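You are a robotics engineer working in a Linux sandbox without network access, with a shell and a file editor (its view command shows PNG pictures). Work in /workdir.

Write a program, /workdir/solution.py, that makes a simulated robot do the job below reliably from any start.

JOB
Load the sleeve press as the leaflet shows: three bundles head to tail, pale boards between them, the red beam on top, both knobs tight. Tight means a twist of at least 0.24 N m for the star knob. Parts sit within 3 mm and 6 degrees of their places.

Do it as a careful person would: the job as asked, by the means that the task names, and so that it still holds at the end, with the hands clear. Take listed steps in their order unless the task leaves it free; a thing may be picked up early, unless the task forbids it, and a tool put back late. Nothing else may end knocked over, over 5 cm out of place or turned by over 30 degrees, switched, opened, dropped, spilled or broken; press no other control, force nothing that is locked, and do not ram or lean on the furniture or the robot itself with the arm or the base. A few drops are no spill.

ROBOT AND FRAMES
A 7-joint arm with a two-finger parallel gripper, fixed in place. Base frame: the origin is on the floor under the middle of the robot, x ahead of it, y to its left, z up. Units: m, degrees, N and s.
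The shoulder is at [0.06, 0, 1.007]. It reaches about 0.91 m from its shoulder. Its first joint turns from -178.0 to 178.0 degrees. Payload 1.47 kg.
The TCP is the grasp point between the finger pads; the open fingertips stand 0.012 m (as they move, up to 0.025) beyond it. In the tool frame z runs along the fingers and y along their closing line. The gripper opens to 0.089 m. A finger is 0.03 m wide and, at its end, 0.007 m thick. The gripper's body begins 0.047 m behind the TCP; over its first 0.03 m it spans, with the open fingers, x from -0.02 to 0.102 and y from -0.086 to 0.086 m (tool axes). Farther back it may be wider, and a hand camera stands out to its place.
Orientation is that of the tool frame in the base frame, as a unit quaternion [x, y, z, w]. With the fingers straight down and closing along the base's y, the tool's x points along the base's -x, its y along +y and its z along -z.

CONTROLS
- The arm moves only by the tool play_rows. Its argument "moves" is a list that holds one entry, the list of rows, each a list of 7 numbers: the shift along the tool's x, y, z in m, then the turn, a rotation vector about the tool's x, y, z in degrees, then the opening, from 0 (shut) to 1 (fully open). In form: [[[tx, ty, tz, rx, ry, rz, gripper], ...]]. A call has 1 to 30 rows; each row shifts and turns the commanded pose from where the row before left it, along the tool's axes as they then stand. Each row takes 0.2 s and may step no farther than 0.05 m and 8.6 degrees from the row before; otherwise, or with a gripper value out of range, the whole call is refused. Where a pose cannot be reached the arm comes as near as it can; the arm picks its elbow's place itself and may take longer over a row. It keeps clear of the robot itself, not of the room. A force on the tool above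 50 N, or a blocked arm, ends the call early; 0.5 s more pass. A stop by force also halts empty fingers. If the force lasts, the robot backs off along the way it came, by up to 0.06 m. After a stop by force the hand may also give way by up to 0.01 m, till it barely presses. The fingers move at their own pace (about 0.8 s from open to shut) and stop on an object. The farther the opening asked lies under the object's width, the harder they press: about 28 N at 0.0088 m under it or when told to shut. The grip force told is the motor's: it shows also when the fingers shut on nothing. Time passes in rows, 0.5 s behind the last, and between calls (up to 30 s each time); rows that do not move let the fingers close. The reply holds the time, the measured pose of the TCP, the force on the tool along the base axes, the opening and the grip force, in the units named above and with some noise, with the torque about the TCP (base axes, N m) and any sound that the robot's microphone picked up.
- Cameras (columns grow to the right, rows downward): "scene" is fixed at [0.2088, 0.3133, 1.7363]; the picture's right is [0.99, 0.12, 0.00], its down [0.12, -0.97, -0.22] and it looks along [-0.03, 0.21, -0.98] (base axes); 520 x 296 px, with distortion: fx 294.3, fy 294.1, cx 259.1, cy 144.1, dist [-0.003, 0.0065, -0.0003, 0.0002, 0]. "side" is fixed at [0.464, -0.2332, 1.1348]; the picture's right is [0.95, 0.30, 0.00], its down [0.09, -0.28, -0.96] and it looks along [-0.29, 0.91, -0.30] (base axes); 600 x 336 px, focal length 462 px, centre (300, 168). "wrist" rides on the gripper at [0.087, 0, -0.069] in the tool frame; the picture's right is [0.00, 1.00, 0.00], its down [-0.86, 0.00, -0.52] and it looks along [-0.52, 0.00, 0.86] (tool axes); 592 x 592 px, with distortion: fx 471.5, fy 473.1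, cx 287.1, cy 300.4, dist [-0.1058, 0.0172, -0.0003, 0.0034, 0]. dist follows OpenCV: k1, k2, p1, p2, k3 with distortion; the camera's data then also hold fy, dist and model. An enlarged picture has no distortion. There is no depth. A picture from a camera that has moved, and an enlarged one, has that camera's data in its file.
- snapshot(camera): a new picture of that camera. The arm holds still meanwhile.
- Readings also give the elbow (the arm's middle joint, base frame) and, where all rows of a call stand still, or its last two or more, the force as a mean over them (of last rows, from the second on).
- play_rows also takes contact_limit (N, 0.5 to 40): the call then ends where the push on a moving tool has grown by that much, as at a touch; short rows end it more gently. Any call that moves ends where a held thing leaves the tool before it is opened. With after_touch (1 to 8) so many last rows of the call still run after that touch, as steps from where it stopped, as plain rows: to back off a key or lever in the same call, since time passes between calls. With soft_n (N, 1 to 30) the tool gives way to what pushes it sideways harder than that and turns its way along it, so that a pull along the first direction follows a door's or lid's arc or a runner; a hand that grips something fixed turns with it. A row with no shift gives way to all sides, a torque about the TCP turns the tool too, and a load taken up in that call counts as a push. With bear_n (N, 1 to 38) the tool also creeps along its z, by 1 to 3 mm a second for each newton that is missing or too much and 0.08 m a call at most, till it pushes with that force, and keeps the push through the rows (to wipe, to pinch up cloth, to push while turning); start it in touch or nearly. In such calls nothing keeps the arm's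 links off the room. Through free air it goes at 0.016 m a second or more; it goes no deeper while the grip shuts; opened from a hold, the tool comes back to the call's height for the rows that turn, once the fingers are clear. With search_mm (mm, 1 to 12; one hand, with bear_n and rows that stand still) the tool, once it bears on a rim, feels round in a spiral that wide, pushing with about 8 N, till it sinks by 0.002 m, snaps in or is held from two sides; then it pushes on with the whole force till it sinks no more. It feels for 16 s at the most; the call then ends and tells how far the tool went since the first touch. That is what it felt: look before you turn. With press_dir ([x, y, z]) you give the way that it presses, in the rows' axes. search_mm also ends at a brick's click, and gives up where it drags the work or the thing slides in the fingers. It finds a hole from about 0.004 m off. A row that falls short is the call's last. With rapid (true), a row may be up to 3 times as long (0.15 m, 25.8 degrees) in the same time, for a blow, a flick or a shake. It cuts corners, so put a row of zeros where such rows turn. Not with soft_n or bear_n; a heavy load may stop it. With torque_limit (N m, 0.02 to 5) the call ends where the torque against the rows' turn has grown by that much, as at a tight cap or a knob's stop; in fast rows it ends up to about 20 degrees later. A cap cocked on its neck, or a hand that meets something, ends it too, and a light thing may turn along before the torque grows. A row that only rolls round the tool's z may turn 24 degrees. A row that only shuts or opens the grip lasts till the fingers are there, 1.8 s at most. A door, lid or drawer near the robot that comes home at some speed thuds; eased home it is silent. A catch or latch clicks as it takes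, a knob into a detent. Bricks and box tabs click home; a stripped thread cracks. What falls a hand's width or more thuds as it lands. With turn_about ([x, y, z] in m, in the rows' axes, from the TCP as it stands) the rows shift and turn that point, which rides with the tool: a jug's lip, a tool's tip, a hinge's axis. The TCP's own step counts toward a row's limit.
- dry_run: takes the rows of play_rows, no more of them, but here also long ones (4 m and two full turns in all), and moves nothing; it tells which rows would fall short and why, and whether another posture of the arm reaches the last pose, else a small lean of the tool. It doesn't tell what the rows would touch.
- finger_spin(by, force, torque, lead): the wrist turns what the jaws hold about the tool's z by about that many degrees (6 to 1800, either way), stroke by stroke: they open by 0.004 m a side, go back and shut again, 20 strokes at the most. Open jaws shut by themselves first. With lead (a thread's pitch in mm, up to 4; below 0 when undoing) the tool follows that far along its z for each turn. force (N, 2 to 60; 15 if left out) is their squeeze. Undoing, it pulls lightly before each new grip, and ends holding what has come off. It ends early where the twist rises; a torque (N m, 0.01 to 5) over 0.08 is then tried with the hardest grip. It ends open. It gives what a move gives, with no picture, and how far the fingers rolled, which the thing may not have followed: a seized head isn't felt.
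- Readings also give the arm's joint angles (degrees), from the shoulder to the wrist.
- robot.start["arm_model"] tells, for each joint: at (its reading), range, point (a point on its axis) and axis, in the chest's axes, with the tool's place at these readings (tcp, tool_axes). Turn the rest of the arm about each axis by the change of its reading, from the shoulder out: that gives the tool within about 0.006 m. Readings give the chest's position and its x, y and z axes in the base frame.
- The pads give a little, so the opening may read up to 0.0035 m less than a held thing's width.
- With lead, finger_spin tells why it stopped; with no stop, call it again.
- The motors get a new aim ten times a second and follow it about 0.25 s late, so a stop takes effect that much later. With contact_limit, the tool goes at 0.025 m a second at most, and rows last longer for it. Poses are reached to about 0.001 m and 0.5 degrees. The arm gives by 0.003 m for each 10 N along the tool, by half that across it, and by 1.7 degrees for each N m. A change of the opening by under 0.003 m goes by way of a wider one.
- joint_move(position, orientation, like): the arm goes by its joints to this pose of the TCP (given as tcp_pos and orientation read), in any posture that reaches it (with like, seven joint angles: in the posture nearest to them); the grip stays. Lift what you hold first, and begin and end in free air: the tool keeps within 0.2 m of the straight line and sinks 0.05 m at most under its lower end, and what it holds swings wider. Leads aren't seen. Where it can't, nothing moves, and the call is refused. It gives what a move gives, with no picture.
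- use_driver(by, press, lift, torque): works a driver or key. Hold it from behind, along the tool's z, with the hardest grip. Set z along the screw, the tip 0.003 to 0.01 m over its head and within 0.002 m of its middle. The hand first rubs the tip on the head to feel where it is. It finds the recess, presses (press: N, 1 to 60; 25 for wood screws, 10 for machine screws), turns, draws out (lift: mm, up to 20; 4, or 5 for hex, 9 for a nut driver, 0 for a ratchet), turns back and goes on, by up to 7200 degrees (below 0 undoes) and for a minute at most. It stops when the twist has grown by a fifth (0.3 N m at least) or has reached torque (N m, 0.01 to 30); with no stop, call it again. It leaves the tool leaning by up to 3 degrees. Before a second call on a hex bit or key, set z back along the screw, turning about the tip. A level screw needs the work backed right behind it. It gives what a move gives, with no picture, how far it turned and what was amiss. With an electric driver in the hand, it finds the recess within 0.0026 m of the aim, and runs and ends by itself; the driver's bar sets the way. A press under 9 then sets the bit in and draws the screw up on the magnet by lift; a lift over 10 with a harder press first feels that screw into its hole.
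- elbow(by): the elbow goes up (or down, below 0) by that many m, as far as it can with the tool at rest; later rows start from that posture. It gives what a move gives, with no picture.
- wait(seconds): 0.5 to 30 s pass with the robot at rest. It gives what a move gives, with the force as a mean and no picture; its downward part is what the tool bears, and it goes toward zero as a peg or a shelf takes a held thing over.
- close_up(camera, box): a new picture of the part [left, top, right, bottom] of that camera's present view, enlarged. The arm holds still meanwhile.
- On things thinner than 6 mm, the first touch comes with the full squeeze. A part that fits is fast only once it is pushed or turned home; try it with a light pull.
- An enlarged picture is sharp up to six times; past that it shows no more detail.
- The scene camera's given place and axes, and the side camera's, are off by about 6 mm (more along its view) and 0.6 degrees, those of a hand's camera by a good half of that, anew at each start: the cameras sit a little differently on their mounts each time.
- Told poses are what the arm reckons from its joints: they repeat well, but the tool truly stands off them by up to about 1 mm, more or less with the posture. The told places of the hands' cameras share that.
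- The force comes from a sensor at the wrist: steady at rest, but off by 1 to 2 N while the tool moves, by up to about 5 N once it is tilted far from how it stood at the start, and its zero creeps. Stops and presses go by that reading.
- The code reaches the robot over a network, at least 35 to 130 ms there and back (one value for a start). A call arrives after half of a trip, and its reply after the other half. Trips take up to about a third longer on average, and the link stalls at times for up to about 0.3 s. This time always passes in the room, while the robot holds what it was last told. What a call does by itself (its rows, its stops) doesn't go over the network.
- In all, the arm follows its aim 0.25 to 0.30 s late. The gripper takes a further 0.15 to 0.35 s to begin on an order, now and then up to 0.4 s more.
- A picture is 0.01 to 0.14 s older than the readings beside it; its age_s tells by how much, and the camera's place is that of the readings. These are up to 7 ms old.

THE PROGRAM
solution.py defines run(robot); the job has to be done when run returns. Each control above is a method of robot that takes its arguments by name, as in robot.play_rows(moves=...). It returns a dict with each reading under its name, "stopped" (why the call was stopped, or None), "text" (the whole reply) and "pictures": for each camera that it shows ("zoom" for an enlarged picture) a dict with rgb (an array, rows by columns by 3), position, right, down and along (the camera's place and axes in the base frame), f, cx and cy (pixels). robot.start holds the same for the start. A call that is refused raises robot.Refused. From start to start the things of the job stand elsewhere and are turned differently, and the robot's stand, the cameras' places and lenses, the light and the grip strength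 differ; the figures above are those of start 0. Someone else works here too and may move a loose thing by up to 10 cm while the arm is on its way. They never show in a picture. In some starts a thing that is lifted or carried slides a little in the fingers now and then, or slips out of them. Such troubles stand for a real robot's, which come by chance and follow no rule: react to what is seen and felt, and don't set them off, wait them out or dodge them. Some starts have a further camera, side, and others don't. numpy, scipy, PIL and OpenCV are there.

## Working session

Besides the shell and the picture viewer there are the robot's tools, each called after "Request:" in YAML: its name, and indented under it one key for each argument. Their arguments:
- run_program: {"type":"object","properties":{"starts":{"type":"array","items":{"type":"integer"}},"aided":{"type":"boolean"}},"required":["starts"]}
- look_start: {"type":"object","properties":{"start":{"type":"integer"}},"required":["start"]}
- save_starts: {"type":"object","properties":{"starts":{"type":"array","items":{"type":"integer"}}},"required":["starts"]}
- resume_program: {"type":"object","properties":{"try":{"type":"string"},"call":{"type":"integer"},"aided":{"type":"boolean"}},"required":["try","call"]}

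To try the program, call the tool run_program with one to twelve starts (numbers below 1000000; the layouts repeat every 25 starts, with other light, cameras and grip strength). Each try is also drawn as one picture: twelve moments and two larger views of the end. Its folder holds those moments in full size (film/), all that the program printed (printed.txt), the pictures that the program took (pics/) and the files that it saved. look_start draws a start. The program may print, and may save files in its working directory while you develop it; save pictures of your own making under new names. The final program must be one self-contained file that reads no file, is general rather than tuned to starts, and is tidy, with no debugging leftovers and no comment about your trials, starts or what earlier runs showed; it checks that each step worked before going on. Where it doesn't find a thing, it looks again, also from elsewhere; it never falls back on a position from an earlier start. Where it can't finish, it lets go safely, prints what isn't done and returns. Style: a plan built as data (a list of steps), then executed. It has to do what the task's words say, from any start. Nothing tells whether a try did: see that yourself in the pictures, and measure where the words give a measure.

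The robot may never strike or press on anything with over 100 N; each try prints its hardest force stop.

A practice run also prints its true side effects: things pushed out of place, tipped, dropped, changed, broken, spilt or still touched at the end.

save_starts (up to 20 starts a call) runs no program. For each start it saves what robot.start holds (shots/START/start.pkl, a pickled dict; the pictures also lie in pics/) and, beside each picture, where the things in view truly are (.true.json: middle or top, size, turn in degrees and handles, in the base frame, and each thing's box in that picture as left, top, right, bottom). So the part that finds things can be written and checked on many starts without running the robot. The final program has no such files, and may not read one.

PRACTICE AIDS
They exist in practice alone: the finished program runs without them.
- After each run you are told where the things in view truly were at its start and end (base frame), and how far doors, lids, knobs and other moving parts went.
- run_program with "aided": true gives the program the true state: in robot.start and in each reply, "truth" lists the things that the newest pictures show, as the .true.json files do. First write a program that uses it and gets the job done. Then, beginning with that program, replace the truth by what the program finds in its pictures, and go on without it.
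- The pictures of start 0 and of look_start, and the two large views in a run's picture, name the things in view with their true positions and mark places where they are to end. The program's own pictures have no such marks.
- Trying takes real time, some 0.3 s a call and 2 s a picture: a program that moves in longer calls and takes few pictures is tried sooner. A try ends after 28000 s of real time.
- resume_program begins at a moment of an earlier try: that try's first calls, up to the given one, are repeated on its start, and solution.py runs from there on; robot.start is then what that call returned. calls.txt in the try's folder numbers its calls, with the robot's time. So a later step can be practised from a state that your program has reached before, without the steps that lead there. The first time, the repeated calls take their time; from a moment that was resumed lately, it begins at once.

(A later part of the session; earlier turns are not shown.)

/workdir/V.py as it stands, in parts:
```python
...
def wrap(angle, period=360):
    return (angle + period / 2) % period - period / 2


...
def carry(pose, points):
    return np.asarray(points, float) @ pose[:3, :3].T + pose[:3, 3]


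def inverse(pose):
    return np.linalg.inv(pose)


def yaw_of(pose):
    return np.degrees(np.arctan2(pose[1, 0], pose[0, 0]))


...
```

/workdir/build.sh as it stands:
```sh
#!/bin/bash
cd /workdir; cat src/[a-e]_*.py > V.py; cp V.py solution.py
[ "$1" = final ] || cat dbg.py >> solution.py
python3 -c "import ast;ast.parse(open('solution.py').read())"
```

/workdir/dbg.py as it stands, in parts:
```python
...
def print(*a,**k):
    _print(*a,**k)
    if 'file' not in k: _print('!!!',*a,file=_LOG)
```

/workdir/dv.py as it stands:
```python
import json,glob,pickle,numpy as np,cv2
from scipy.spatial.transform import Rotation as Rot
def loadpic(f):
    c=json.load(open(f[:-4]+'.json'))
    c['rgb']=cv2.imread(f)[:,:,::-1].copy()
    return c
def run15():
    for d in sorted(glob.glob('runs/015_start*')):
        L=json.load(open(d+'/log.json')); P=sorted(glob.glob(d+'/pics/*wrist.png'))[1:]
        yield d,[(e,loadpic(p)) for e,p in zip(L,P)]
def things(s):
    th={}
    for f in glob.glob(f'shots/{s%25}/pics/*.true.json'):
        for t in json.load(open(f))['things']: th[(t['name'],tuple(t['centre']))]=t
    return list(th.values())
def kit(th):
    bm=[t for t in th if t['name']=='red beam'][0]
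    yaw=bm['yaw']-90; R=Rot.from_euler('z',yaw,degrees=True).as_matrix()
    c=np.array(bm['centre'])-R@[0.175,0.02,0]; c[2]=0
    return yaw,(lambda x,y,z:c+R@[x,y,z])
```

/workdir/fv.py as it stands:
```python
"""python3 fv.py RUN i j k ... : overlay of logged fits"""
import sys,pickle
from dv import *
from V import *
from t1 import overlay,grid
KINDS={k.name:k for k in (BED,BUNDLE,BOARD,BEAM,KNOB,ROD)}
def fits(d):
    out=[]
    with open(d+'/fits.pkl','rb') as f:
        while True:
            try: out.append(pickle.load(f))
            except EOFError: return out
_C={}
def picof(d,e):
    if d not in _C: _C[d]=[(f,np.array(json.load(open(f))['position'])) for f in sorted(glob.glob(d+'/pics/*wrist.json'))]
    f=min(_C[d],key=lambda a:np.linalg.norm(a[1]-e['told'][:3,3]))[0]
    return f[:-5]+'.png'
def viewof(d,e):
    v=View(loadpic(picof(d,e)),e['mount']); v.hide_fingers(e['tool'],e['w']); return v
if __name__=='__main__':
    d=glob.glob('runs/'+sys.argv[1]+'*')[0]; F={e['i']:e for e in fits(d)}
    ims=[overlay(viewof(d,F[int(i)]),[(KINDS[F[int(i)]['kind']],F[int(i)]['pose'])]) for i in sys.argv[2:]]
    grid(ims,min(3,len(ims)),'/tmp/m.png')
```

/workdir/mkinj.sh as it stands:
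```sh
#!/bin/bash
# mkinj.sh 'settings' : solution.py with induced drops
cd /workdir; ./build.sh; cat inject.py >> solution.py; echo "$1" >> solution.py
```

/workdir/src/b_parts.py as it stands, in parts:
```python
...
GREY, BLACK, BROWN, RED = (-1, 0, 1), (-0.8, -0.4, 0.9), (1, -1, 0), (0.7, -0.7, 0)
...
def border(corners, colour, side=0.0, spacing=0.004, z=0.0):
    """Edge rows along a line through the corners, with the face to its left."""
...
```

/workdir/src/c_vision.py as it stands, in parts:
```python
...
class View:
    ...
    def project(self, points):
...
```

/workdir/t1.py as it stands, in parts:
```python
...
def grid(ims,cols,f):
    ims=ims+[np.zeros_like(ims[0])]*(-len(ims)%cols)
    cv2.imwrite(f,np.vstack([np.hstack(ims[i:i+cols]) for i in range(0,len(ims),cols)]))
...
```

Request:
run_program:
  starts: [1001,1002,1003,1005,1009,1012,1013,1021]
  aided: true

```text
start 1001: the program ran to its end; ended at 148 s after 81 calls; force stops 0; side effects: none; picture: runs/027_start1001/film.png
truly, at the start (base frame, m): yellow strapped bundle middle [0.437, 0.51, 0.762], turned -87.0 degrees; pale pressing board middle [0.605, 0.582, 0.767], turned 0.0 degrees; yellow strapped bundle middle [0.437, 0.32, 0.762], turned -92.0 degrees; pale pressing board middle [0.605, 0.497, 0.767], turned 0.0 degrees; yellow strapped bundle middle [0.437, 0.13, 0.762], turned -86.0 degrees; red beam middle [0.605, 0.145, 0.77], turned 0.0 degrees; star knob middle [0.548, 0.043, 0.762], turned -24.0 degrees; star knob middle [0.651, 0.048, 0.762], turned -136.0 degrees
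truly, at the end (base frame, m): yellow strapped bundle middle [0.586, 0.32, 0.778], turned -90.0 degrees; pale pressing board middle [0.605, 0.582, 0.767], turned 0.0 degrees; yellow strapped bundle middle [0.437, 0.32, 0.762], turned -92.0 degrees; pale pressing board middle [0.602, 0.467, 0.77], turned 14.0 degrees; yellow strapped bundle middle [0.437, 0.13, 0.762], turned -86.0 degrees; red beam middle [0.605, 0.145, 0.77], turned 0.0 degrees; star knob middle [0.548, 0.043, 0.762], turned -24.0 degrees; star knob middle [0.651, 0.048, 0.762], turned -136.0 degrees; iron press bed middle [0.585, 0.32, 0.816], turned -90.0 degrees; press kit board middle [0.555, 0.32, 0.751], turned -90.0 degrees
lay the first board: injected drop of the board
lay the first board: no board can be gripped
lay the first board: no board can be gripped
Not done: lay the first board; lay the second bundle, wide end to the left; lay the second board; lay the third bundle, wide end to the right; lay the red beam; set a knob on the left rod; set a knob on the right rod; take the hand away

start 1002: the program ran to its end; ended at 572 s after 182 calls; force stops 0; side effects: none; picture: runs/027_start1002/film.png
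truly, at the start (base frame, m): yellow strapped bundle middle [0.387, 0.51, 0.762], turned -87.0 degrees; pale pressing board middle [0.555, 0.582, 0.767], turned 0.0 degrees; yellow strapped bundle middle [0.417, 0.33, 0.762], turned -110.0 degrees; pale pressing board middle [0.555, 0.497, 0.767], turned 0.0 degrees; yellow strapped bundle middle [0.387, 0.13, 0.762], turned -86.0 degrees; red beam middle [0.555, 0.145, 0.77], turned 0.0 degrees; star knob middle [0.505, 0.06, 0.762], turned -90.0 degrees; star knob middle [0.579, 0.055, 0.762], turned -57.0 degrees
truly, at the end (base frame, m): yellow strapped bundle middle [0.462, 0.378, 0.773], turned -92.0 degrees; pale pressing board middle [0.555, 0.582, 0.767], turned 0.0 degrees; yellow strapped bundle middle [0.411, 0.331, 0.762], turned -105.0 degrees; pale pressing board middle [0.497, 0.493, 0.767], turned 13.0 degrees; yellow strapped bundle middle [0.536, 0.321, 0.778], turned -90.0 degrees; red beam middle [0.555, 0.145, 0.77], turned 0.0 degrees; star knob middle [0.505, 0.06, 0.762], turned -90.0 degrees; star knob middle [0.579, 0.055, 0.762], turned -57.0 degrees; iron press bed middle [0.535, 0.32, 0.816], turned -90.0 degrees; press kit board middle [0.505, 0.32, 0.751], turned -90.0 degrees; blue tape gun middle [0.499, 0.929, 0.769], turned 10.0 degrees; press leaflet middle [0.849, 0.273, 0.873], turned -98.0 degrees
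lay the first bundle, wide end to the right: injected drop of the bundle
lay the first bundle, wide end to the right: the fingers met something beside the bundle
lay the first board: injected drop of the board
lay the first board: the fingers met something beside the board
lay the first board: the fingers met something beside the board
Not done: lay the first board; lay the second bundle, wide end to the left; lay the second board; lay the third bundle, wide end to the right; lay the red beam; set a knob on the left rod; set a knob on the right rod; take the hand away

start 1003: the program ran to its end; ended at 343 s after 188 calls; force stops 0; side effects: none; picture: runs/027_start1003/film.png
truly, at the start (base frame, m): yellow strapped bundle middle [-0.016, 0.564, 0.762], turned -42.0 degrees; pale pressing board middle [0.052, 0.733, 0.767], turned 45.0 degrees; yellow strapped bundle middle [0.14, 0.441, 0.762], turned -80.0 degrees; pale pressing board middle [0.112, 0.673, 0.767], turned 45.0 degrees; yellow strapped bundle middle [0.252, 0.295, 0.762], turned -41.0 degrees; red beam middle [0.361, 0.424, 0.77], turned 45.0 degrees; star knob middle [0.409, 0.332, 0.762], turned -103.0 degrees; star knob middle [0.445, 0.389, 0.762], turned -45.0 degrees; iron press bed middle [0.223, 0.534, 0.816], turned -45.0 degrees; press kit board middle [0.202, 0.513, 0.751], turned -45.0 degrees
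truly, at the end (base frame, m): yellow strapped bundle middle [0.223, 0.534, 0.778], turned -45.0 degrees; pale pressing board middle [0.222, 0.534, 0.793], turned 135.0 degrees; yellow strapped bundle middle [0.22, 0.532, 0.808], turned 135.0 degrees; pale pressing board middle [0.278, 0.608, 0.765], turned 123.0 degrees; yellow strapped bundle middle [0.252, 0.295, 0.762], turned -41.0 degrees; red beam middle [0.361, 0.424, 0.77], turned 45.0 degrees; star knob middle [0.409, 0.332, 0.762], turned -103.0 degrees; star knob middle [0.445, 0.389, 0.762], turned -45.0 degrees; iron press bed middle [0.223, 0.534, 0.816], turned -45.0 degrees; press kit board middle [0.202, 0.513, 0.751], turned -45.0 degrees
lay the first bundle, wide end to the right: injected drop of the bundle
lay the first board: injected drop of the board
lay the second bundle, wide end to the left: injected drop of the bundle
lay the second board: injected drop of the board
lay the second board: no board can be gripped
lay the second board: no board can be gripped
Not done: lay the second board; lay the third bundle, wide end to the right; lay the red beam; set a knob on the left rod; set a knob on the right rod; take the hand away

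start 1005: the program ran to its end; ended at 435 s after 237 calls; force stops 0; side effects: none; picture: runs/027_start1005/film.png
truly, at the start (base frame, m): yellow strapped bundle middle [0.09, 0.528, 0.762], turned -42.0 degrees; pale pressing board middle [0.158, 0.698, 0.767], turned 45.0 degrees; yellow strapped bundle middle [0.228, 0.416, 0.762], turned -71.0 degrees; pale pressing board middle [0.218, 0.638, 0.767], turned 45.0 degrees; yellow strapped bundle middle [0.359, 0.26, 0.762], turned -41.0 degrees; red beam middle [0.467, 0.389, 0.77], turned 45.0 degrees; star knob middle [0.491, 0.293, 0.762], turned -45.0 degrees; star knob middle [0.552, 0.354, 0.762], turned -45.0 degrees; press kit board middle [0.308, 0.477, 0.751], turned -45.0 degrees; iron press bed middle [0.329, 0.499, 0.816], turned -45.0 degrees
truly, at the end (base frame, m): yellow strapped bundle middle [0.329, 0.499, 0.778], turned -45.0 degrees; pale pressing board middle [0.329, 0.499, 0.823], turned 135.0 degrees; yellow strapped bundle middle [0.328, 0.499, 0.808], turned 135.0 degrees; pale pressing board middle [0.328, 0.5, 0.793], turned 135.0 degrees; yellow strapped bundle middle [0.352, 0.299, 0.762], turned -46.0 degrees; red beam middle [0.467, 0.389, 0.77], turned 45.0 degrees; star knob middle [0.491, 0.293, 0.762], turned -45.0 degrees; star knob middle [0.552, 0.354, 0.762], turned -45.0 degrees; iron press bed middle [0.329, 0.499, 0.816], turned -45.0 degrees; press kit board middle [0.308, 0.477, 0.751], turned -45.0 degrees; press leaflet middle [0.604, 0.613, 0.873], turned -49.0 degrees
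lay the first bundle, wide end to the right: injected drop of the bundle
lay the first board: the part slipped out of the fingers
lay the second board: injected drop of the board
lay the third bundle, wide end to the right: injected drop of the bundle
lay the third bundle, wide end to the right: no bundle can be gripped
lay the third bundle, wide end to the right: no bundle can be gripped
Not done: lay the third bundle, wide end to the right; lay the red beam; set a knob on the left rod; set a knob on the right rod; take the hand away

start 1009: the program ran to its end; ended at 160 s after 92 calls; force stops 0; side effects: none; picture: runs/027_start1009/film.png
truly, at the start (base frame, m): yellow strapped bundle middle [0.125, 0.564, 0.762], turned -42.0 degrees; pale pressing board middle [0.193, 0.733, 0.767], turned 45.0 degrees; yellow strapped bundle middle [0.274, 0.445, 0.762], turned -53.0 degrees; pale pressing board middle [0.253, 0.673, 0.767], turned 45.0 degrees; yellow strapped bundle middle [0.394, 0.295, 0.762], turned -41.0 degrees; red beam middle [0.502, 0.424, 0.77], turned 45.0 degrees; star knob middle [0.52, 0.347, 0.762], turned -144.0 degrees; star knob middle [0.587, 0.389, 0.762], turned -45.0 degrees; press kit board middle [0.343, 0.513, 0.751], turned -45.0 degrees; iron press bed middle [0.364, 0.534, 0.816], turned -45.0 degrees
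truly, at the end (base frame, m): yellow strapped bundle middle [0.364, 0.534, 0.778], turned -45.0 degrees; pale pressing board middle [0.193, 0.733, 0.767], turned 45.0 degrees; yellow strapped bundle middle [0.274, 0.445, 0.762], turned -53.0 degrees; pale pressing board middle [0.262, 0.684, 0.767], turned 46.0 degrees; yellow strapped bundle middle [0.394, 0.295, 0.762], turned -41.0 degrees; red beam middle [0.502, 0.424, 0.77], turned 45.0 degrees; star knob middle [0.52, 0.347, 0.762], turned -144.0 degrees; star knob middle [0.587, 0.389, 0.762], turned -45.0 degrees; iron press bed middle [0.364, 0.534, 0.816], turned -45.0 degrees; press leaflet middle [0.473, 0.812, 0.873], turned -47.0 degrees; press kit board middle [0.343, 0.513, 0.751], turned -45.0 degrees
lay the first board: the part slipped out of the fingers
lay the first board: the part slipped out of the fingers
lay the first board: the part slipped out of the fingers
Not done: lay the first board; lay the second bundle, wide end to the left; lay the second board; lay the third bundle, wide end to the right; lay the red beam; set a knob on the left rod; set a knob on the right rod; take the hand away

start 1012: the program ran to its end; ended at 248 s after 142 calls; force stops 0; side effects: none; picture: runs/027_start1012/film.png
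truly, at the start (base frame, m): yellow strapped bundle middle [0.054, 0.564, 0.762], turned -42.0 degrees; pale pressing board middle [0.122, 0.733, 0.767], turned 45.0 degrees; yellow strapped bundle middle [0.202, 0.416, 0.762], turned 10.0 degrees; pale pressing board middle [0.182, 0.673, 0.767], turned 45.0 degrees; yellow strapped bundle middle [0.323, 0.295, 0.762], turned -41.0 degrees; red beam middle [0.431, 0.424, 0.77], turned 45.0 degrees; star knob middle [0.44, 0.322, 0.762], turned 111.0 degrees; star knob middle [0.497, 0.4, 0.762], turned -111.0 degrees; iron press bed middle [0.293, 0.534, 0.816], turned -45.0 degrees; press kit board middle [0.272, 0.513, 0.751], turned -45.0 degrees
truly, at the end (base frame, m): yellow strapped bundle middle [0.178, 0.543, 0.762], turned -42.0 degrees; pale pressing board middle [0.122, 0.735, 0.767], turned 45.0 degrees; yellow strapped bundle middle [0.294, 0.535, 0.778], turned -45.0 degrees; pale pressing board middle [0.197, 0.656, 0.772], turned 54.0 degrees; yellow strapped bundle middle [0.323, 0.295, 0.762], turned -41.0 degrees; red beam middle [0.431, 0.424, 0.77], turned 45.0 degrees; star knob middle [0.44, 0.322, 0.762], turned 111.0 degrees; star knob middle [0.497, 0.4, 0.762], turned -111.0 degrees; press leaflet middle [0.392, 0.827, 0.873], turned -41.0 degrees; iron press bed middle [0.293, 0.534, 0.816], turned -45.0 degrees; press kit board middle [0.272, 0.513, 0.751], turned -45.0 degrees; blue tape gun middle [-0.163, 0.939, 0.769], turned 55.0 degrees
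lay the first bundle, wide end to the right: injected drop of the bundle
lay the first board: injected drop of the board
lay the first board: the board can't be made out in the fingers
lay the first board: the part slipped out of the fingers
Not done: lay the first board; lay the second bundle, wide end to the left; lay the second board; lay the third bundle, wide end to the right; lay the red beam; set a knob on the left rod; set a knob on the right rod; take the hand away

start 1013: the program ran to its end; ended at 144 s after 69 calls; force stops 0; side effects: none; picture: runs/027_start1013/film.png
truly, at the start (base frame, m): yellow strapped bundle middle [0.019, 0.599, 0.762], turned -42.0 degrees; pale pressing board middle [0.087, 0.769, 0.767], turned 45.0 degrees; yellow strapped bundle middle [0.153, 0.465, 0.762], turned -47.0 degrees; pale pressing board middle [0.147, 0.709, 0.767], turned 45.0 degrees; yellow strapped bundle middle [0.288, 0.33, 0.762], turned -41.0 degrees; red beam middle [0.396, 0.46, 0.77], turned 45.0 degrees; star knob middle [0.435, 0.37, 0.762], turned -118.0 degrees; star knob middle [0.481, 0.424, 0.762], turned -45.0 degrees; iron press bed middle [0.258, 0.569, 0.816], turned -45.0 degrees; press kit board middle [0.237, 0.548, 0.751], turned -45.0 degrees; press leaflet middle [0.533, 0.709, 0.873], turned -39.0 degrees
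truly, at the end (base frame, m): yellow strapped bundle middle [0.124, 0.582, 0.775], turned -42.0 degrees; pale pressing board middle [0.087, 0.769, 0.767], turned 45.0 degrees; yellow strapped bundle middle [0.153, 0.465, 0.762], turned -47.0 degrees; pale pressing board middle [0.147, 0.709, 0.767], turned 45.0 degrees; yellow strapped bundle middle [0.288, 0.33, 0.762], turned -41.0 degrees; red beam middle [0.396, 0.46, 0.77], turned 45.0 degrees; star knob middle [0.435, 0.37, 0.762], turned -118.0 degrees; star knob middle [0.481, 0.424, 0.762], turned -45.0 degrees; iron press bed middle [0.258, 0.569, 0.816], turned -45.0 degrees; press kit board middle [0.237, 0.548, 0.751], turned -45.0 degrees; press leaflet middle [0.533, 0.709, 0.873], turned -39.0 degrees
lay the first bundle, wide end to the right: injected drop of the bundle
lay the first bundle, wide end to the right: the bundle isn't seen where it was
lay the first bundle, wide end to the right: the bundle isn't seen where it was
Not done: lay the first bundle, wide end to the right; lay the first board; lay the second bundle, wide end to the left; lay the second board; lay the third bundle, wide end to the right; lay the red beam; set a knob on the left rod; set a knob on the right rod; take the hand away

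start 1021: the program ran to its end; ended at 415 s after 248 calls; force stops 0; side effects: none; picture: runs/027_start1021/film.png
truly, at the start (base frame, m): yellow strapped bundle middle [0.161, 0.599, 0.762], turned -42.0 degrees; pale pressing board middle [0.228, 0.769, 0.767], turned 45.0 degrees; yellow strapped bundle middle [0.295, 0.465, 0.762], turned -47.0 degrees; pale pressing board middle [0.289, 0.709, 0.767], turned 45.0 degrees; yellow strapped bundle middle [0.429, 0.33, 0.762], turned -41.0 degrees; red beam middle [0.537, 0.46, 0.77], turned 45.0 degrees; star knob middle [0.562, 0.364, 0.762], turned -45.0 degrees; star knob middle [0.622, 0.424, 0.762], turned -45.0 degrees
truly, at the end (base frame, m): yellow strapped bundle middle [0.399, 0.57, 0.778], turned -45.0 degrees; pale pressing board middle [0.4, 0.569, 0.823], turned 135.0 degrees; yellow strapped bundle middle [0.399, 0.569, 0.808], turned 135.0 degrees; pale pressing board middle [0.399, 0.57, 0.793], turned 135.0 degrees; yellow strapped bundle middle [0.424, 0.37, 0.762], turned -44.0 degrees; red beam middle [0.538, 0.46, 0.77], turned 45.0 degrees; star knob middle [0.562, 0.364, 0.762], turned -45.0 degrees; star knob middle [0.622, 0.424, 0.762], turned -45.0 degrees; iron press bed middle [0.4, 0.569, 0.816], turned -45.0 degrees; press kit board middle [0.378, 0.548, 0.751], turned -45.0 degrees
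lay the first bundle, wide end to the right: injected drop of the bundle
lay the first board: injected drop of the board
lay the first board: the part slipped out of the fingers
lay the second bundle, wide end to the left: injected drop of the bundle
lay the second board: injected drop of the board
lay the third bundle, wide end to the right: injected drop of the bundle
lay the third bundle, wide end to the right: no bundle can be gripped
lay the third bundle, wide end to the right: no bundle can be gripped
Not done: lay the third bundle, wide end to the right; lay the red beam; set a knob on the left rod; set a knob on the right rod; take the hand away
```

```bash
cd /workdir && for d in runs/027*; do echo "## $d"; grep -h 'DROP\|TRUTH' $d/dbg.txt | python3 -c "
import sys,re
prev=set()
for l in sys.stdin:
    if l.startswith('DROP'): print(' ',l.strip(),end=' -> ')
    else:
        cur=re.findall(r'\w+\([^)]*\)',l); k=l
        print(*[c for c in cur if c not in prev and ' t0)' not in c or (c not in prev and prev and 'knob' not in c)]); prev|=set(cur)
"; done; cat > vw.py <<'E'
from fv import *
def views(d):
    out=[]
    with open(d+'/views.pkl','rb') as f:
        while True:
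            try: out.append(pickle.load(f))
            except EOFError: return out
def rd(r): return glob.glob('runs/'+r+'*')[0]
E
python3 - <<'E'
from vw import *
ims=[]
for d in sorted(glob.glob('runs/027*')):
    V=[e for e in views(d) if 'survey' in e['who'] or '_survey' in e['who']]
    side=+0.17 if d[-4:] in('1005','1021') else -0.17
    e=[e for e in V if abs(carry(inverse(e['press']),e['tool'][:3,3])[0]-side)<0.01][-1]
    ims.append(cv2.resize(cv2.imread(picof(d,e))[:440],None,fx=.75,fy=.75,interpolation=cv2.INTER_AREA))
grid(ims,4,'/tmp/m.png')
E
```

```text
## runs/027_start1001
  DROP board 0.16 [-104.6 21.4 156.7 | h131.5 t20.4] -> board(-147,17,2 y104 t5)
## runs/027_start1002
  DROP bundle 0.49 [-17.4 -16.9 157.2 | h-179.7 t13.0] -> bundle(-59,-74,5 y-4 t90)
  DROP board 0.39 [-69.1 12.2 157.3 | h152.3 t20.2] -> bundle(-58,-74,5 y-2 t90) bundle(-11,-125,-6 y-15 t0) board(-174,-38,6 y104 t166) bundle(-1,0,10 y0 t0)
## runs/027_start1003
  DROP bundle 0.37 [-37.8 -33.2 156.9 | h-179.5 t13.3] -> 
  DROP board 0.3 [-132.6 19.2 157.0 | h138.6 t19.8] -> bundle(0,1,10 y-0 t0) board(-188,11,9 y114 t0) board(-177,21,-1 y91 t0)
  DROP bundle 0.07 [6.3 -95.8 157.4 | h110.1 t13.2] -> board(-1,1,25 y180 t0) bundle(11,-123,-6 y-42 t0) board(-184,19,-1 y91 t0)
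  DROP board 0.49 [-58.5 8.9 156.9 | h159.3 t20.2] -> board(-1,0,25 y180 t0) bundle(-1,-3,40 y180 t0) board(-13,92,-3 y168 t171)
## runs/027_start1005
  DROP bundle 0.39 [-38.3 -32.8 157.1 | h-179.2 t13.0] -> 
  DROP board 0.28 [-131.8 19.2 156.9 | h138.5 t20.1] -> bundle(-1,1,10 y0 t0) board(-202,12,-1 y110 t0) bundle(-2,0,40 y-180 t0) board(-3,1,25 y-180 t0)
  DROP bundle 0.1 [109.2 -82.3 157.3 | h-177.8 t12.9] -> board(-1,1,55 y-180 t0) bundle(157,-124,-6 y-1 t0)
## runs/027_start1009
## runs/027_start1012
  DROP bundle 0.44 [-18.9 -18.4 156.6 | h-179.4 t13.2] -> bundle(-91,-77,5 y4 t9)
  DROP board 0.01 [-129.7 27.2 157.4 | h117.8 t20.2] -> bundle(-88,-75,-6 y3 t0) bundle(-0,1,10 y-0 t0) board(-154,18,4 y99 t4)
## runs/027_start1013
  DROP bundle 0.44 [-19.3 -18.6 157.7 | h-179.9 t13.0] -> bundle(-105,-86,7 y3 t10)
## runs/027_start1021
  DROP bundle 0.3 [-59.0 -49.4 155.9 | h-179.3 t13.2] -> 
  DROP board 0.06 [-128.4 28.6 156.7 | h117.5 t20.1] -> bundle(-0,1,10 y-0 t0) board(-162,20,-1 y95 t0)
  DROP bundle 0.2 [-0.6 -98.7 157.4 | h58.7 t12.9] -> bundle(5,-111,-6 y39 t0) board(0,-0,25 y180 t0)
  DROP board 0.1 [-167.3 23.6 157.1 | h124.4 t30.1] -> board(-239,19,-1 y98 t0) bundle(0,-0,40 y180 t0) board(-0,1,25 y180 t0)
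  DROP bundle 0.15 [88.9 -66.1 157.1 | h-178.3 t13.3] -> board(1,1,55 y180 t0) bundle(159,-123,-6 y1 t0) beam(176,21,2 y90 t0)
```

View /tmp/m.png

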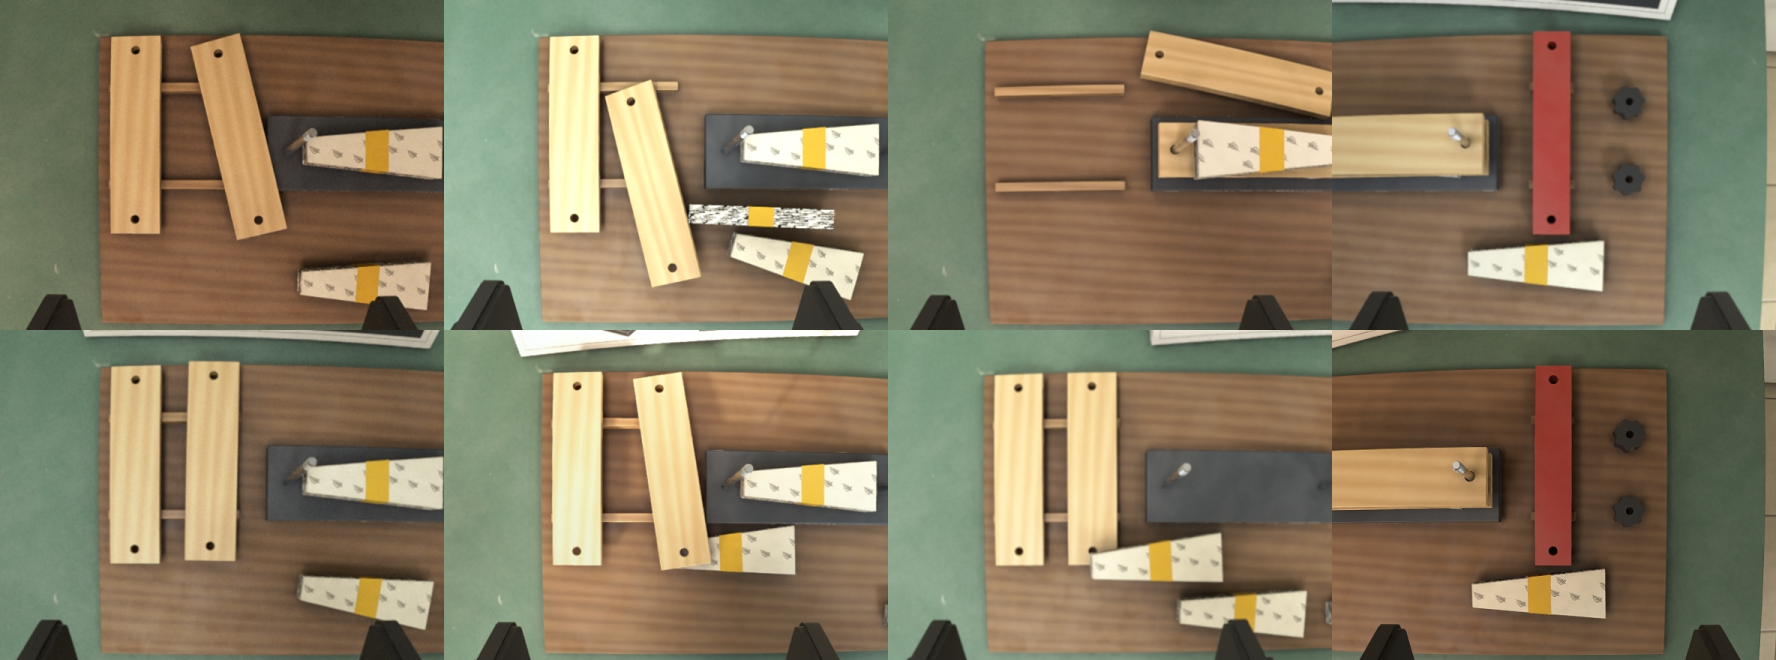

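```bash
cd /workdir
./mkinj.sh 'P_DROP=dict(bundle=0,board=0,beam=0,knob=1); U_MAX=.5; EXTRA=0; ATTEMPTS=1
def _scatter(self):
    rng=np.random.default_rng(_z.crc32(self.arm.robot.start["pictures"]["wrist"]["rgb"].tobytes())); arm=self.arm
    def away(part,x,y,z,roll=0,pitch=0):
        pl=self.press@level((x,y,z),rng.uniform(-30,30))
        for grip_place in ([part.pose],):
            self.pick(part,grip_place)
        goal=at_height(shifted(arm.aim,np.r_[(pl[:2,3]-part.pose[:2,3]),0]),pl[2,3])
        self.travel(goal@nudge((0,0,0,roll,pitch,0))); arm.grip(FULL_OPENING); self.held=None; arm.do("wait",seconds=2)
        arm.move(at_height(frame(goal[:3,:3],arm.aim[:3,3]),self.travel_height))
    K=[t for t in self.loose if t.kind is KNOB]; B=[t for t in self.loose if t.kind is BEAM]; U=sorted([t for t in self.loose if t.kind is BUNDLE],key=self.precedence)
    for f in (lambda:away(U[2],rng.uniform(0,.06),-.09,.08,rng.uniform(-35,35)),lambda:away(K[0],rng.uniform(.2,.26),-.1,rng.uniform(.06,.15),rng.uniform(-30,30),rng.uniform(0,40)),lambda:away(K[1],rng.uniform(.22,.28),rng.uniform(-.02,.06),rng.uniform(.06,.15),rng.uniform(-30,30),rng.uniform(0,40)),lambda:away(B[0],.16,0.02,.14,rng.uniform(-35,35))):
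        try: f()
        except Setback as s: print(s); self.free_hand()
    for v in OVERVIEWS+OUTER_VIEWS+[(0.3,0.06,120,28,.33),(0.2,-.15,60,28,.33),(-0.25,0.06,60,28,.33)]: self.look_from(*v)
PLAN[3:]=[("scatter",_scatter)]'; python3 -c "import ast;ast.parse(open('solution.py').read())"
```

```text
(no output)
```

Request:
run_program:
  starts: [1001,1002,1003,1005,1009,1012,1013,1021]
  aided: true

```text
start 1001: the program ran to its end; ended at 176 s after 105 calls; force stops 0; side effects: none; picture: runs/028_start1001/film.png
truly, at the start (base frame, m): yellow strapped bundle middle [0.437, 0.51, 0.762], turned -87.0 degrees; pale pressing board middle [0.605, 0.582, 0.767], turned 0.0 degrees; yellow strapped bundle middle [0.437, 0.32, 0.762], turned -92.0 degrees; pale pressing board middle [0.605, 0.497, 0.767], turned 0.0 degrees; yellow strapped bundle middle [0.437, 0.13, 0.762], turned -86.0 degrees; red beam middle [0.605, 0.145, 0.77], turned 0.0 degrees; star knob middle [0.548, 0.043, 0.762], turned -24.0 degrees; star knob middle [0.651, 0.048, 0.762], turned -136.0 degrees
truly, at the end (base frame, m): yellow strapped bundle middle [0.437, 0.51, 0.762], turned -87.0 degrees; pale pressing board middle [0.605, 0.582, 0.767], turned 0.0 degrees; yellow strapped bundle middle [0.437, 0.32, 0.762], turned -92.0 degrees; pale pressing board middle [0.605, 0.497, 0.767], turned 0.0 degrees; yellow strapped bundle middle [0.499, 0.293, 0.762], turned -90.0 degrees; red beam middle [0.606, 0.144, 0.77], turned -7.0 degrees; star knob middle [0.615, 0.073, 0.767], turned 171.0 degrees; star knob middle [0.506, 0.076, 0.762], turned -142.0 degrees; iron press bed middle [0.585, 0.32, 0.816], turned -90.0 degrees; press kit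 board middle [0.555, 0.32, 0.751], turned -90.0 degrees
The press is loaded and both knobs are tight.

start 1002: the program ran to its end; ended at 193 s after 111 calls; force stops 0; side effects: fp knob0 on the floor; picture: runs/028_start1002/film.png
truly, at the start (base frame, m): yellow strapped bundle middle [0.387, 0.51, 0.762], turned -87.0 degrees; pale pressing board middle [0.555, 0.582, 0.767], turned 0.0 degrees; yellow strapped bundle middle [0.417, 0.33, 0.762], turned -110.0 degrees; pale pressing board middle [0.555, 0.497, 0.767], turned 0.0 degrees; yellow strapped bundle middle [0.387, 0.13, 0.762], turned -86.0 degrees; red beam middle [0.555, 0.145, 0.77], turned 0.0 degrees; star knob middle [0.505, 0.06, 0.762], turned -90.0 degrees; star knob middle [0.579, 0.055, 0.762], turned -57.0 degrees
truly, at the end (base frame, m): yellow strapped bundle middle [0.387, 0.51, 0.762], turned -87.0 degrees; pale pressing board middle [0.555, 0.582, 0.767], turned 0.0 degrees; yellow strapped bundle middle [0.417, 0.33, 0.762], turned -110.0 degrees; pale pressing board middle [0.555, 0.497, 0.767], turned 0.0 degrees; yellow strapped bundle middle [0.464, 0.31, 0.762], turned -97.0 degrees; red beam middle [0.56, 0.18, 0.767], turned 1.0 degrees; star knob middle [0.515, -1.449, 0.015], turned 153.0 degrees; star knob middle [0.538, 0.081, 0.762], turned -62.0 degrees; iron press bed middle [0.535, 0.32, 0.816], turned -90.0 degrees; press kit board middle [0.505, 0.32, 0.751], turned -90.0 degrees
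The press is loaded and both knobs are tight.

start 1003: the program ran to its end; ended at 174 s after 107 calls; force stops 0; side effects: none; picture: runs/028_start1003/film.png
truly, at the start (base frame, m): yellow strapped bundle middle [-0.016, 0.564, 0.762], turned -42.0 degrees; pale pressing board middle [0.052, 0.733, 0.767], turned 45.0 degrees; yellow strapped bundle middle [0.14, 0.441, 0.762], turned -80.0 degrees; pale pressing board middle [0.112, 0.673, 0.767], turned 45.0 degrees; yellow strapped bundle middle [0.252, 0.295, 0.762], turned -41.0 degrees; red beam middle [0.361, 0.424, 0.77], turned 45.0 degrees; star knob middle [0.409, 0.332, 0.762], turned -103.0 degrees; star knob middle [0.445, 0.389, 0.762], turned -45.0 degrees; iron press bed middle [0.223, 0.534, 0.816], turned -45.0 degrees; press kit board middle [0.202, 0.513, 0.751], turned -45.0 degrees
truly, at the end (base frame, m): yellow strapped bundle middle [-0.016, 0.564, 0.762], turned -42.0 degrees; pale pressing board middle [0.052, 0.733, 0.767], turned 45.0 degrees; yellow strapped bundle middle [0.14, 0.441, 0.762], turned -80.0 degrees; pale pressing board middle [0.112, 0.673, 0.767], turned 45.0 degrees; yellow strapped bundle middle [0.166, 0.466, 0.78], turned -40.0 degrees; red beam middle [0.351, 0.435, 0.77], turned 45.0 degrees; star knob middle [0.415, 0.383, 0.762], turned -103.0 degrees; star knob middle [0.333, 0.317, 0.767], turned 9.0 degrees; iron press bed middle [0.223, 0.534, 0.816], turned -45.0 degrees; press kit board middle [0.202, 0.513, 0.751], turned -45.0 degrees; blue tape gun middle [-0.233, 0.939, 0.769], turned 55.0 degrees
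The press is loaded and both knobs are tight.

start 1005: the program ran to its end; ended at 166 s after 105 calls; force stops 0; side effects: none; picture: runs/028_start1005/film.png
truly, at the start (base frame, m): yellow strapped bundle middle [0.09, 0.528, 0.762], turned -42.0 degrees; pale pressing board middle [0.158, 0.698, 0.767], turned 45.0 degrees; yellow strapped bundle middle [0.228, 0.416, 0.762], turned -71.0 degrees; pale pressing board middle [0.218, 0.638, 0.767], turned 45.0 degrees; yellow strapped bundle middle [0.359, 0.26, 0.762], turned -41.0 degrees; red beam middle [0.467, 0.389, 0.77], turned 45.0 degrees; star knob middle [0.491, 0.293, 0.762], turned -45.0 degrees; star knob middle [0.552, 0.354, 0.762], turned -45.0 degrees; press kit board middle [0.308, 0.477, 0.751], turned -45.0 degrees; iron press bed middle [0.329, 0.499, 0.816], turned -45.0 degrees
truly, at the end (base frame, m): yellow strapped bundle middle [0.09, 0.528, 0.762], turned -42.0 degrees; pale pressing board middle [0.158, 0.698, 0.767], turned 45.0 degrees; yellow strapped bundle middle [0.228, 0.416, 0.762], turned -71.0 degrees; pale pressing board middle [0.218, 0.638, 0.767], turned 45.0 degrees; yellow strapped bundle middle [0.288, 0.44, 0.762], turned -48.0 degrees; red beam middle [0.457, 0.4, 0.77], turned 45.0 degrees; star knob middle [0.418, 0.246, 0.762], turned 78.0 degrees; star knob middle [0.54, 0.37, 0.762], turned -44.0 degrees; iron press bed middle [0.329, 0.499, 0.816], turned -45.0 degrees; press kit board middle [0.308, 0.477, 0.751], turned -45.0 degrees; blue tape gun middle [-0.127, 0.904, 0.769], turned 55.0 degrees
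The press is loaded and both knobs are tight.

start 1009: the program ran to its end; ended at 179 s after 104 calls; force stops 0; side effects: none; picture: runs/028_start1009/film.png
truly, at the start (base frame, m): yellow strapped bundle middle [0.125, 0.564, 0.762], turned -42.0 degrees; pale pressing board middle [0.193, 0.733, 0.767], turned 45.0 degrees; yellow strapped bundle middle [0.274, 0.445, 0.762], turned -53.0 degrees; pale pressing board middle [0.253, 0.673, 0.767], turned 45.0 degrees; yellow strapped bundle middle [0.394, 0.295, 0.762], turned -41.0 degrees; red beam middle [0.502, 0.424, 0.77], turned 45.0 degrees; star knob middle [0.52, 0.347, 0.762], turned -144.0 degrees; star knob middle [0.587, 0.389, 0.762], turned -45.0 degrees; press kit board middle [0.343, 0.513, 0.751], turned -45.0 degrees; iron press bed middle [0.364, 0.534, 0.816], turned -45.0 degrees
truly, at the end (base frame, m): yellow strapped bundle middle [0.125, 0.564, 0.762], turned -42.0 degrees; pale pressing board middle [0.193, 0.733, 0.767], turned 45.0 degrees; yellow strapped bundle middle [0.274, 0.445, 0.762], turned -53.0 degrees; pale pressing board middle [0.253, 0.673, 0.767], turned 45.0 degrees; yellow strapped bundle middle [0.323, 0.478, 0.762], turned -51.0 degrees; red beam middle [0.492, 0.444, 0.77], turned 46.0 degrees; star knob middle [0.494, 0.281, 0.762], turned -157.0 degrees; star knob middle [0.542, 0.389, 0.762], turned -40.0 degrees; iron press bed middle [0.364, 0.534, 0.816], turned -45.0 degrees; press leaflet middle [0.473, 0.812, 0.873], turned -47.0 degrees; press kit board middle [0.343, 0.513, 0.751], turned -45.0 degrees; blue tape gun middle [-0.092, 0.939, 0.769], turned 55.0 degrees
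The press is loaded and both knobs are tight.

start 1012: the program ran to its end; ended at 181 s after 108 calls; force stops 0; side effects: none; picture: runs/028_start1012/film.png
truly, at the start (base frame, m): yellow strapped bundle middle [0.054, 0.564, 0.762], turned -42.0 degrees; pale pressing board middle [0.122, 0.733, 0.767], turned 45.0 degrees; yellow strapped bundle middle [0.202, 0.416, 0.762], turned 10.0 degrees; pale pressing board middle [0.182, 0.673, 0.767], turned 45.0 degrees; yellow strapped bundle middle [0.323, 0.295, 0.762], turned -41.0 degrees; red beam middle [0.431, 0.424, 0.77], turned 45.0 degrees; star knob middle [0.44, 0.322, 0.762], turned 111.0 degrees; star knob middle [0.497, 0.4, 0.762], turned -111.0 degrees; iron press bed middle [0.293, 0.534, 0.816], turned -45.0 degrees; press kit board middle [0.272, 0.513, 0.751], turned -45.0 degrees
truly, at the end (base frame, m): yellow strapped bundle middle [0.054, 0.564, 0.762], turned -42.0 degrees; pale pressing board middle [0.122, 0.733, 0.767], turned 45.0 degrees; yellow strapped bundle middle [0.202, 0.416, 0.762], turned 10.0 degrees; pale pressing board middle [0.182, 0.673, 0.767], turned 45.0 degrees; yellow strapped bundle middle [0.256, 0.451, 0.782], turned -44.0 degrees; red beam middle [0.406, 0.454, 0.766], turned 45.0 degrees; star knob middle [0.388, 0.312, 0.762], turned 118.0 degrees; star knob middle [0.529, 0.396, 0.762], turned -102.0 degrees; press leaflet middle [0.392, 0.827, 0.873], turned -41.0 degrees; iron press bed middle [0.293, 0.534, 0.816], turned -45.0 degrees; press kit board middle [0.272, 0.513, 0.751], turned -45.0 degrees; blue tape gun middle [-0.163, 0.939, 0.769], turned 55.0 degrees
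The press is loaded and both knobs are tight.

start 1013: the program ran to its end; ended at 173 s after 107 calls; force stops 0; side effects: fp knob0 on the floor; picture: runs/028_start1013/film.png
truly, at the start (base frame, m): yellow strapped bundle middle [0.019, 0.599, 0.762], turned -42.0 degrees; pale pressing board middle [0.087, 0.769, 0.767], turned 45.0 degrees; yellow strapped bundle middle [0.153, 0.465, 0.762], turned -47.0 degrees; pale pressing board middle [0.147, 0.709, 0.767], turned 45.0 degrees; yellow strapped bundle middle [0.288, 0.33, 0.762], turned -41.0 degrees; red beam middle [0.396, 0.46, 0.77], turned 45.0 degrees; star knob middle [0.435, 0.37, 0.762], turned -118.0 degrees; star knob middle [0.481, 0.424, 0.762], turned -45.0 degrees; iron press bed middle [0.258, 0.569, 0.816], turned -45.0 degrees; press kit board middle [0.237, 0.548, 0.751], turned -45.0 degrees; press leaflet middle [0.533, 0.709, 0.873], turned -39.0 degrees
truly, at the end (base frame, m): yellow strapped bundle middle [0.019, 0.599, 0.762], turned -42.0 degrees; pale pressing board middle [0.087, 0.769, 0.767], turned 45.0 degrees; yellow strapped bundle middle [0.153, 0.465, 0.762], turned -47.0 degrees; pale pressing board middle [0.147, 0.709, 0.767], turned 45.0 degrees; yellow strapped bundle middle [0.21, 0.487, 0.762], turned -38.0 degrees; red beam middle [0.371, 0.484, 0.767], turned 45.0 degrees; star knob middle [1.414, 0.051, 0.017], turned -7.0 degrees; star knob middle [0.443, 0.365, 0.762], turned -42.0 degrees; iron press bed middle [0.258, 0.569, 0.816], turned -45.0 degrees; press kit board middle [0.237, 0.548, 0.751], turned -45.0 degrees; blue tape gun middle [-0.198, 0.974, 0.769], turned 55.0 degrees
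The press is loaded and both knobs are tight.

start 1021: the program ran to its end; ended at 173 s after 104 calls; force stops 0; side effects: none; picture: runs/028_start1021/film.png
truly, at the start (base frame, m): yellow strapped bundle middle [0.161, 0.599, 0.762], turned -42.0 degrees; pale pressing board middle [0.228, 0.769, 0.767], turned 45.0 degrees; yellow strapped bundle middle [0.295, 0.465, 0.762], turned -47.0 degrees; pale pressing board middle [0.289, 0.709, 0.767], turned 45.0 degrees; yellow strapped bundle middle [0.429, 0.33, 0.762], turned -41.0 degrees; red beam middle [0.537, 0.46, 0.77], turned 45.0 degrees; star knob middle [0.562, 0.364, 0.762], turned -45.0 degrees; star knob middle [0.622, 0.424, 0.762], turned -45.0 degrees
truly, at the end (base frame, m): yellow strapped bundle middle [0.161, 0.599, 0.762], turned -42.0 degrees; pale pressing board middle [0.228, 0.769, 0.767], turned 45.0 degrees; yellow strapped bundle middle [0.295, 0.465, 0.762], turned -47.0 degrees; pale pressing board middle [0.289, 0.709, 0.767], turned 45.0 degrees; yellow strapped bundle middle [0.373, 0.495, 0.762], turned -52.0 degrees; red beam middle [0.511, 0.485, 0.767], turned 51.0 degrees; star knob middle [0.419, 0.337, 0.762], turned 145.0 degrees; star knob middle [0.611, 0.415, 0.762], turned -47.0 degrees; iron press bed middle [0.4, 0.569, 0.816], turned -45.0 degrees; press kit board middle [0.378, 0.548, 0.751], turned -45.0 degrees; blue tape gun middle [-0.057, 0.974, 0.769], turned 55.0 degrees
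The press is loaded and both knobs are tight.
```

```bash
cd /workdir && cat >> vw.py <<'E'
def truth_of(V):
    T={}
    for e in V:
        for t in e['truth']:
            if any(n in t['name'] for n in('bundle','pressing','beam','knob')):
                k={'bundle':'bundle','board':'board','beam':'beam','knob':'knob'}[t['name'].split()[-1]]
                c=carry(inverse(e['press']),t['centre'])*1000
                if not any(k==a and np.linalg.norm(c-b)<3 for a,b,_,_ in T.values()): T[len(T)]=(k,c,wrap(t['yaw']-yaw_of(e['press'])),t['tilt'])
    return list(T.values())
def st(t): return f"{t[0]}({t[1][0]:.0f},{t[1][1]:.0f},{t[1][2]:.0f} y{t[2]:.0f} t{t[3]})"
E
python3 - <<'E'
from vw import *
ims=[]
for d in sorted(glob.glob('runs/028*')):
    V=views(d)[-9:]
    print(d[-4:],*[st(t) for t in truth_of(V) if t[3]>0 or (t[0]=='knob')])
    ims.append(cv2.resize(cv2.imread(picof(d,V[1]))[:480],None,fx=.75,fy=.75,interpolation=cv2.INTER_AREA))
grid(ims,4,'/tmp/m.png')
E
```

```text
1001 knob(247,30,-1 y-99 t45) knob(244,-79,-6 y-52 t0)
1002 beam(140,24,-1 y91 t20) knob(1769,-20,-753 y-117 t45) knob(239,2,-6 y28 t0)
1003 bundle(8,-88,12 y5 t16) knob(243,30,-6 y-58 t0) knob(231,-75,-1 y54 t45)
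1005 knob(241,-115,-6 y123 t180) knob(239,59,-6 y1 t0)
1009 knob(269,-88,-6 y-112 t0) knob(227,23,-6 y5 t0)
1012 beam(136,23,-2 y90 t18) knob(224,-90,-6 y163 t0) knob(264,69,-6 y-57 t0)
1013 beam(140,19,-1 y90 t22) knob(1184,449,-751 y38 t90) knob(275,-15,-6 y3 t0)
1021 beam(139,20,-1 y96 t14) knob(178,-150,-6 y-170 t0) knob(259,41,-6 y-2 t0)
```

View /tmp/m.png

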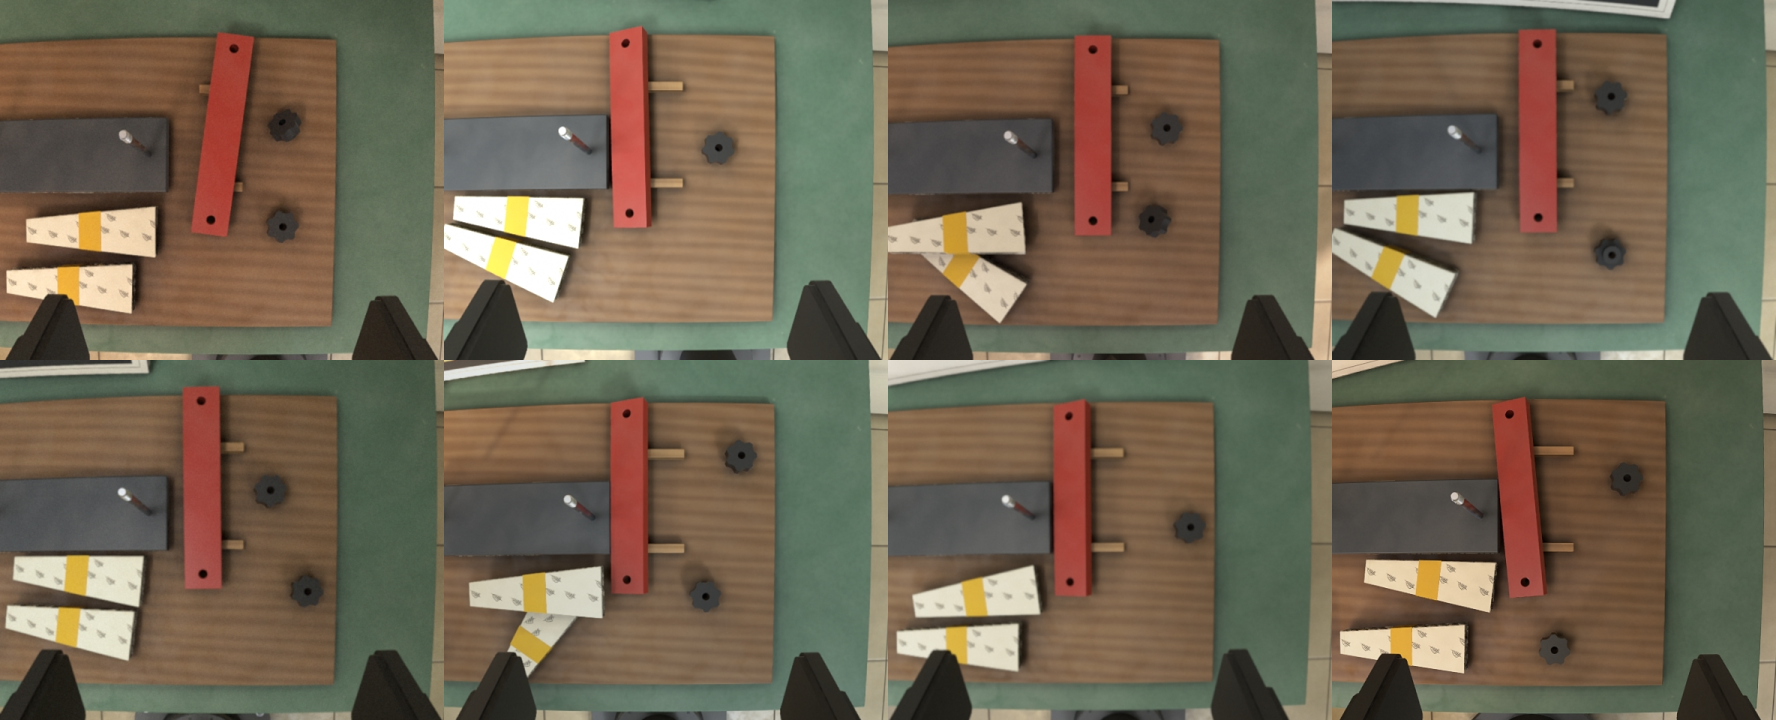

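```bash
cd /workdir && cat > t14.py <<'E'
from vw import *
def fgmap(v,press):
    L=np.log(v.rgb); F=np.dstack([L[...,0]-L[...,1],L[...,2]-L[...,1],L[...,1]])
    def region(x0,x1,y0,y1,z):
        m=np.zeros(L.shape[:2],np.uint8); P=border([(x0,y0),(x1,y0),(x1,y1),(x0,y1),(x0,y0)],GREY,spacing=.02,z=z)[:,:3]
        cv2.fillPoly(m,[np.int32(v.project(carry(press,P)))],1); return (m>0)&(v.clear>.5)
    kit=region(-.31,.31,-.2,.14,-.016); tab=region(-.42,.42,-.225,.17,-.028)
    D=[]
    for m in (kit,tab&~kit):
        d=F-np.median(F[m],0); d[...,2]=np.maximum(d[...,2]-.3,0)*.5
        D.append(np.linalg.norm(d,axis=2))
    big=cv2.dilate(np.uint8(kit),np.ones((9,9)))>0; small=cv2.erode(np.uint8(kit),np.ones((9,9)))>0
    d=np.minimum(np.where(big,D[0],9),np.where(small,9,D[1]))
    return np.where(tab,d,0)
ims=[]
for r,k in [('028_start1001',-8),('028_start1002',-8),('028_start1003',-5),('028_start1005',-3),('028_start1012',-3),('028_start1021',-7),('027_start1002',-6),('027_start1003',-6)]:
    d=rd(r); e=views(d)[k]; v=viewof(d,e); f=fgmap(v,e['press'])
    ims.append(cv2.resize(cv2.applyColorMap(np.uint8(np.clip(f/0.5,0,1)*255),cv2.COLORMAP_JET)[:480],None,fx=.7,fy=.7,interpolation=cv2.INTER_AREA))
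grid(ims,4,'/tmp/m.png')
E
python3 t14.py
```

```text
(no output)
```

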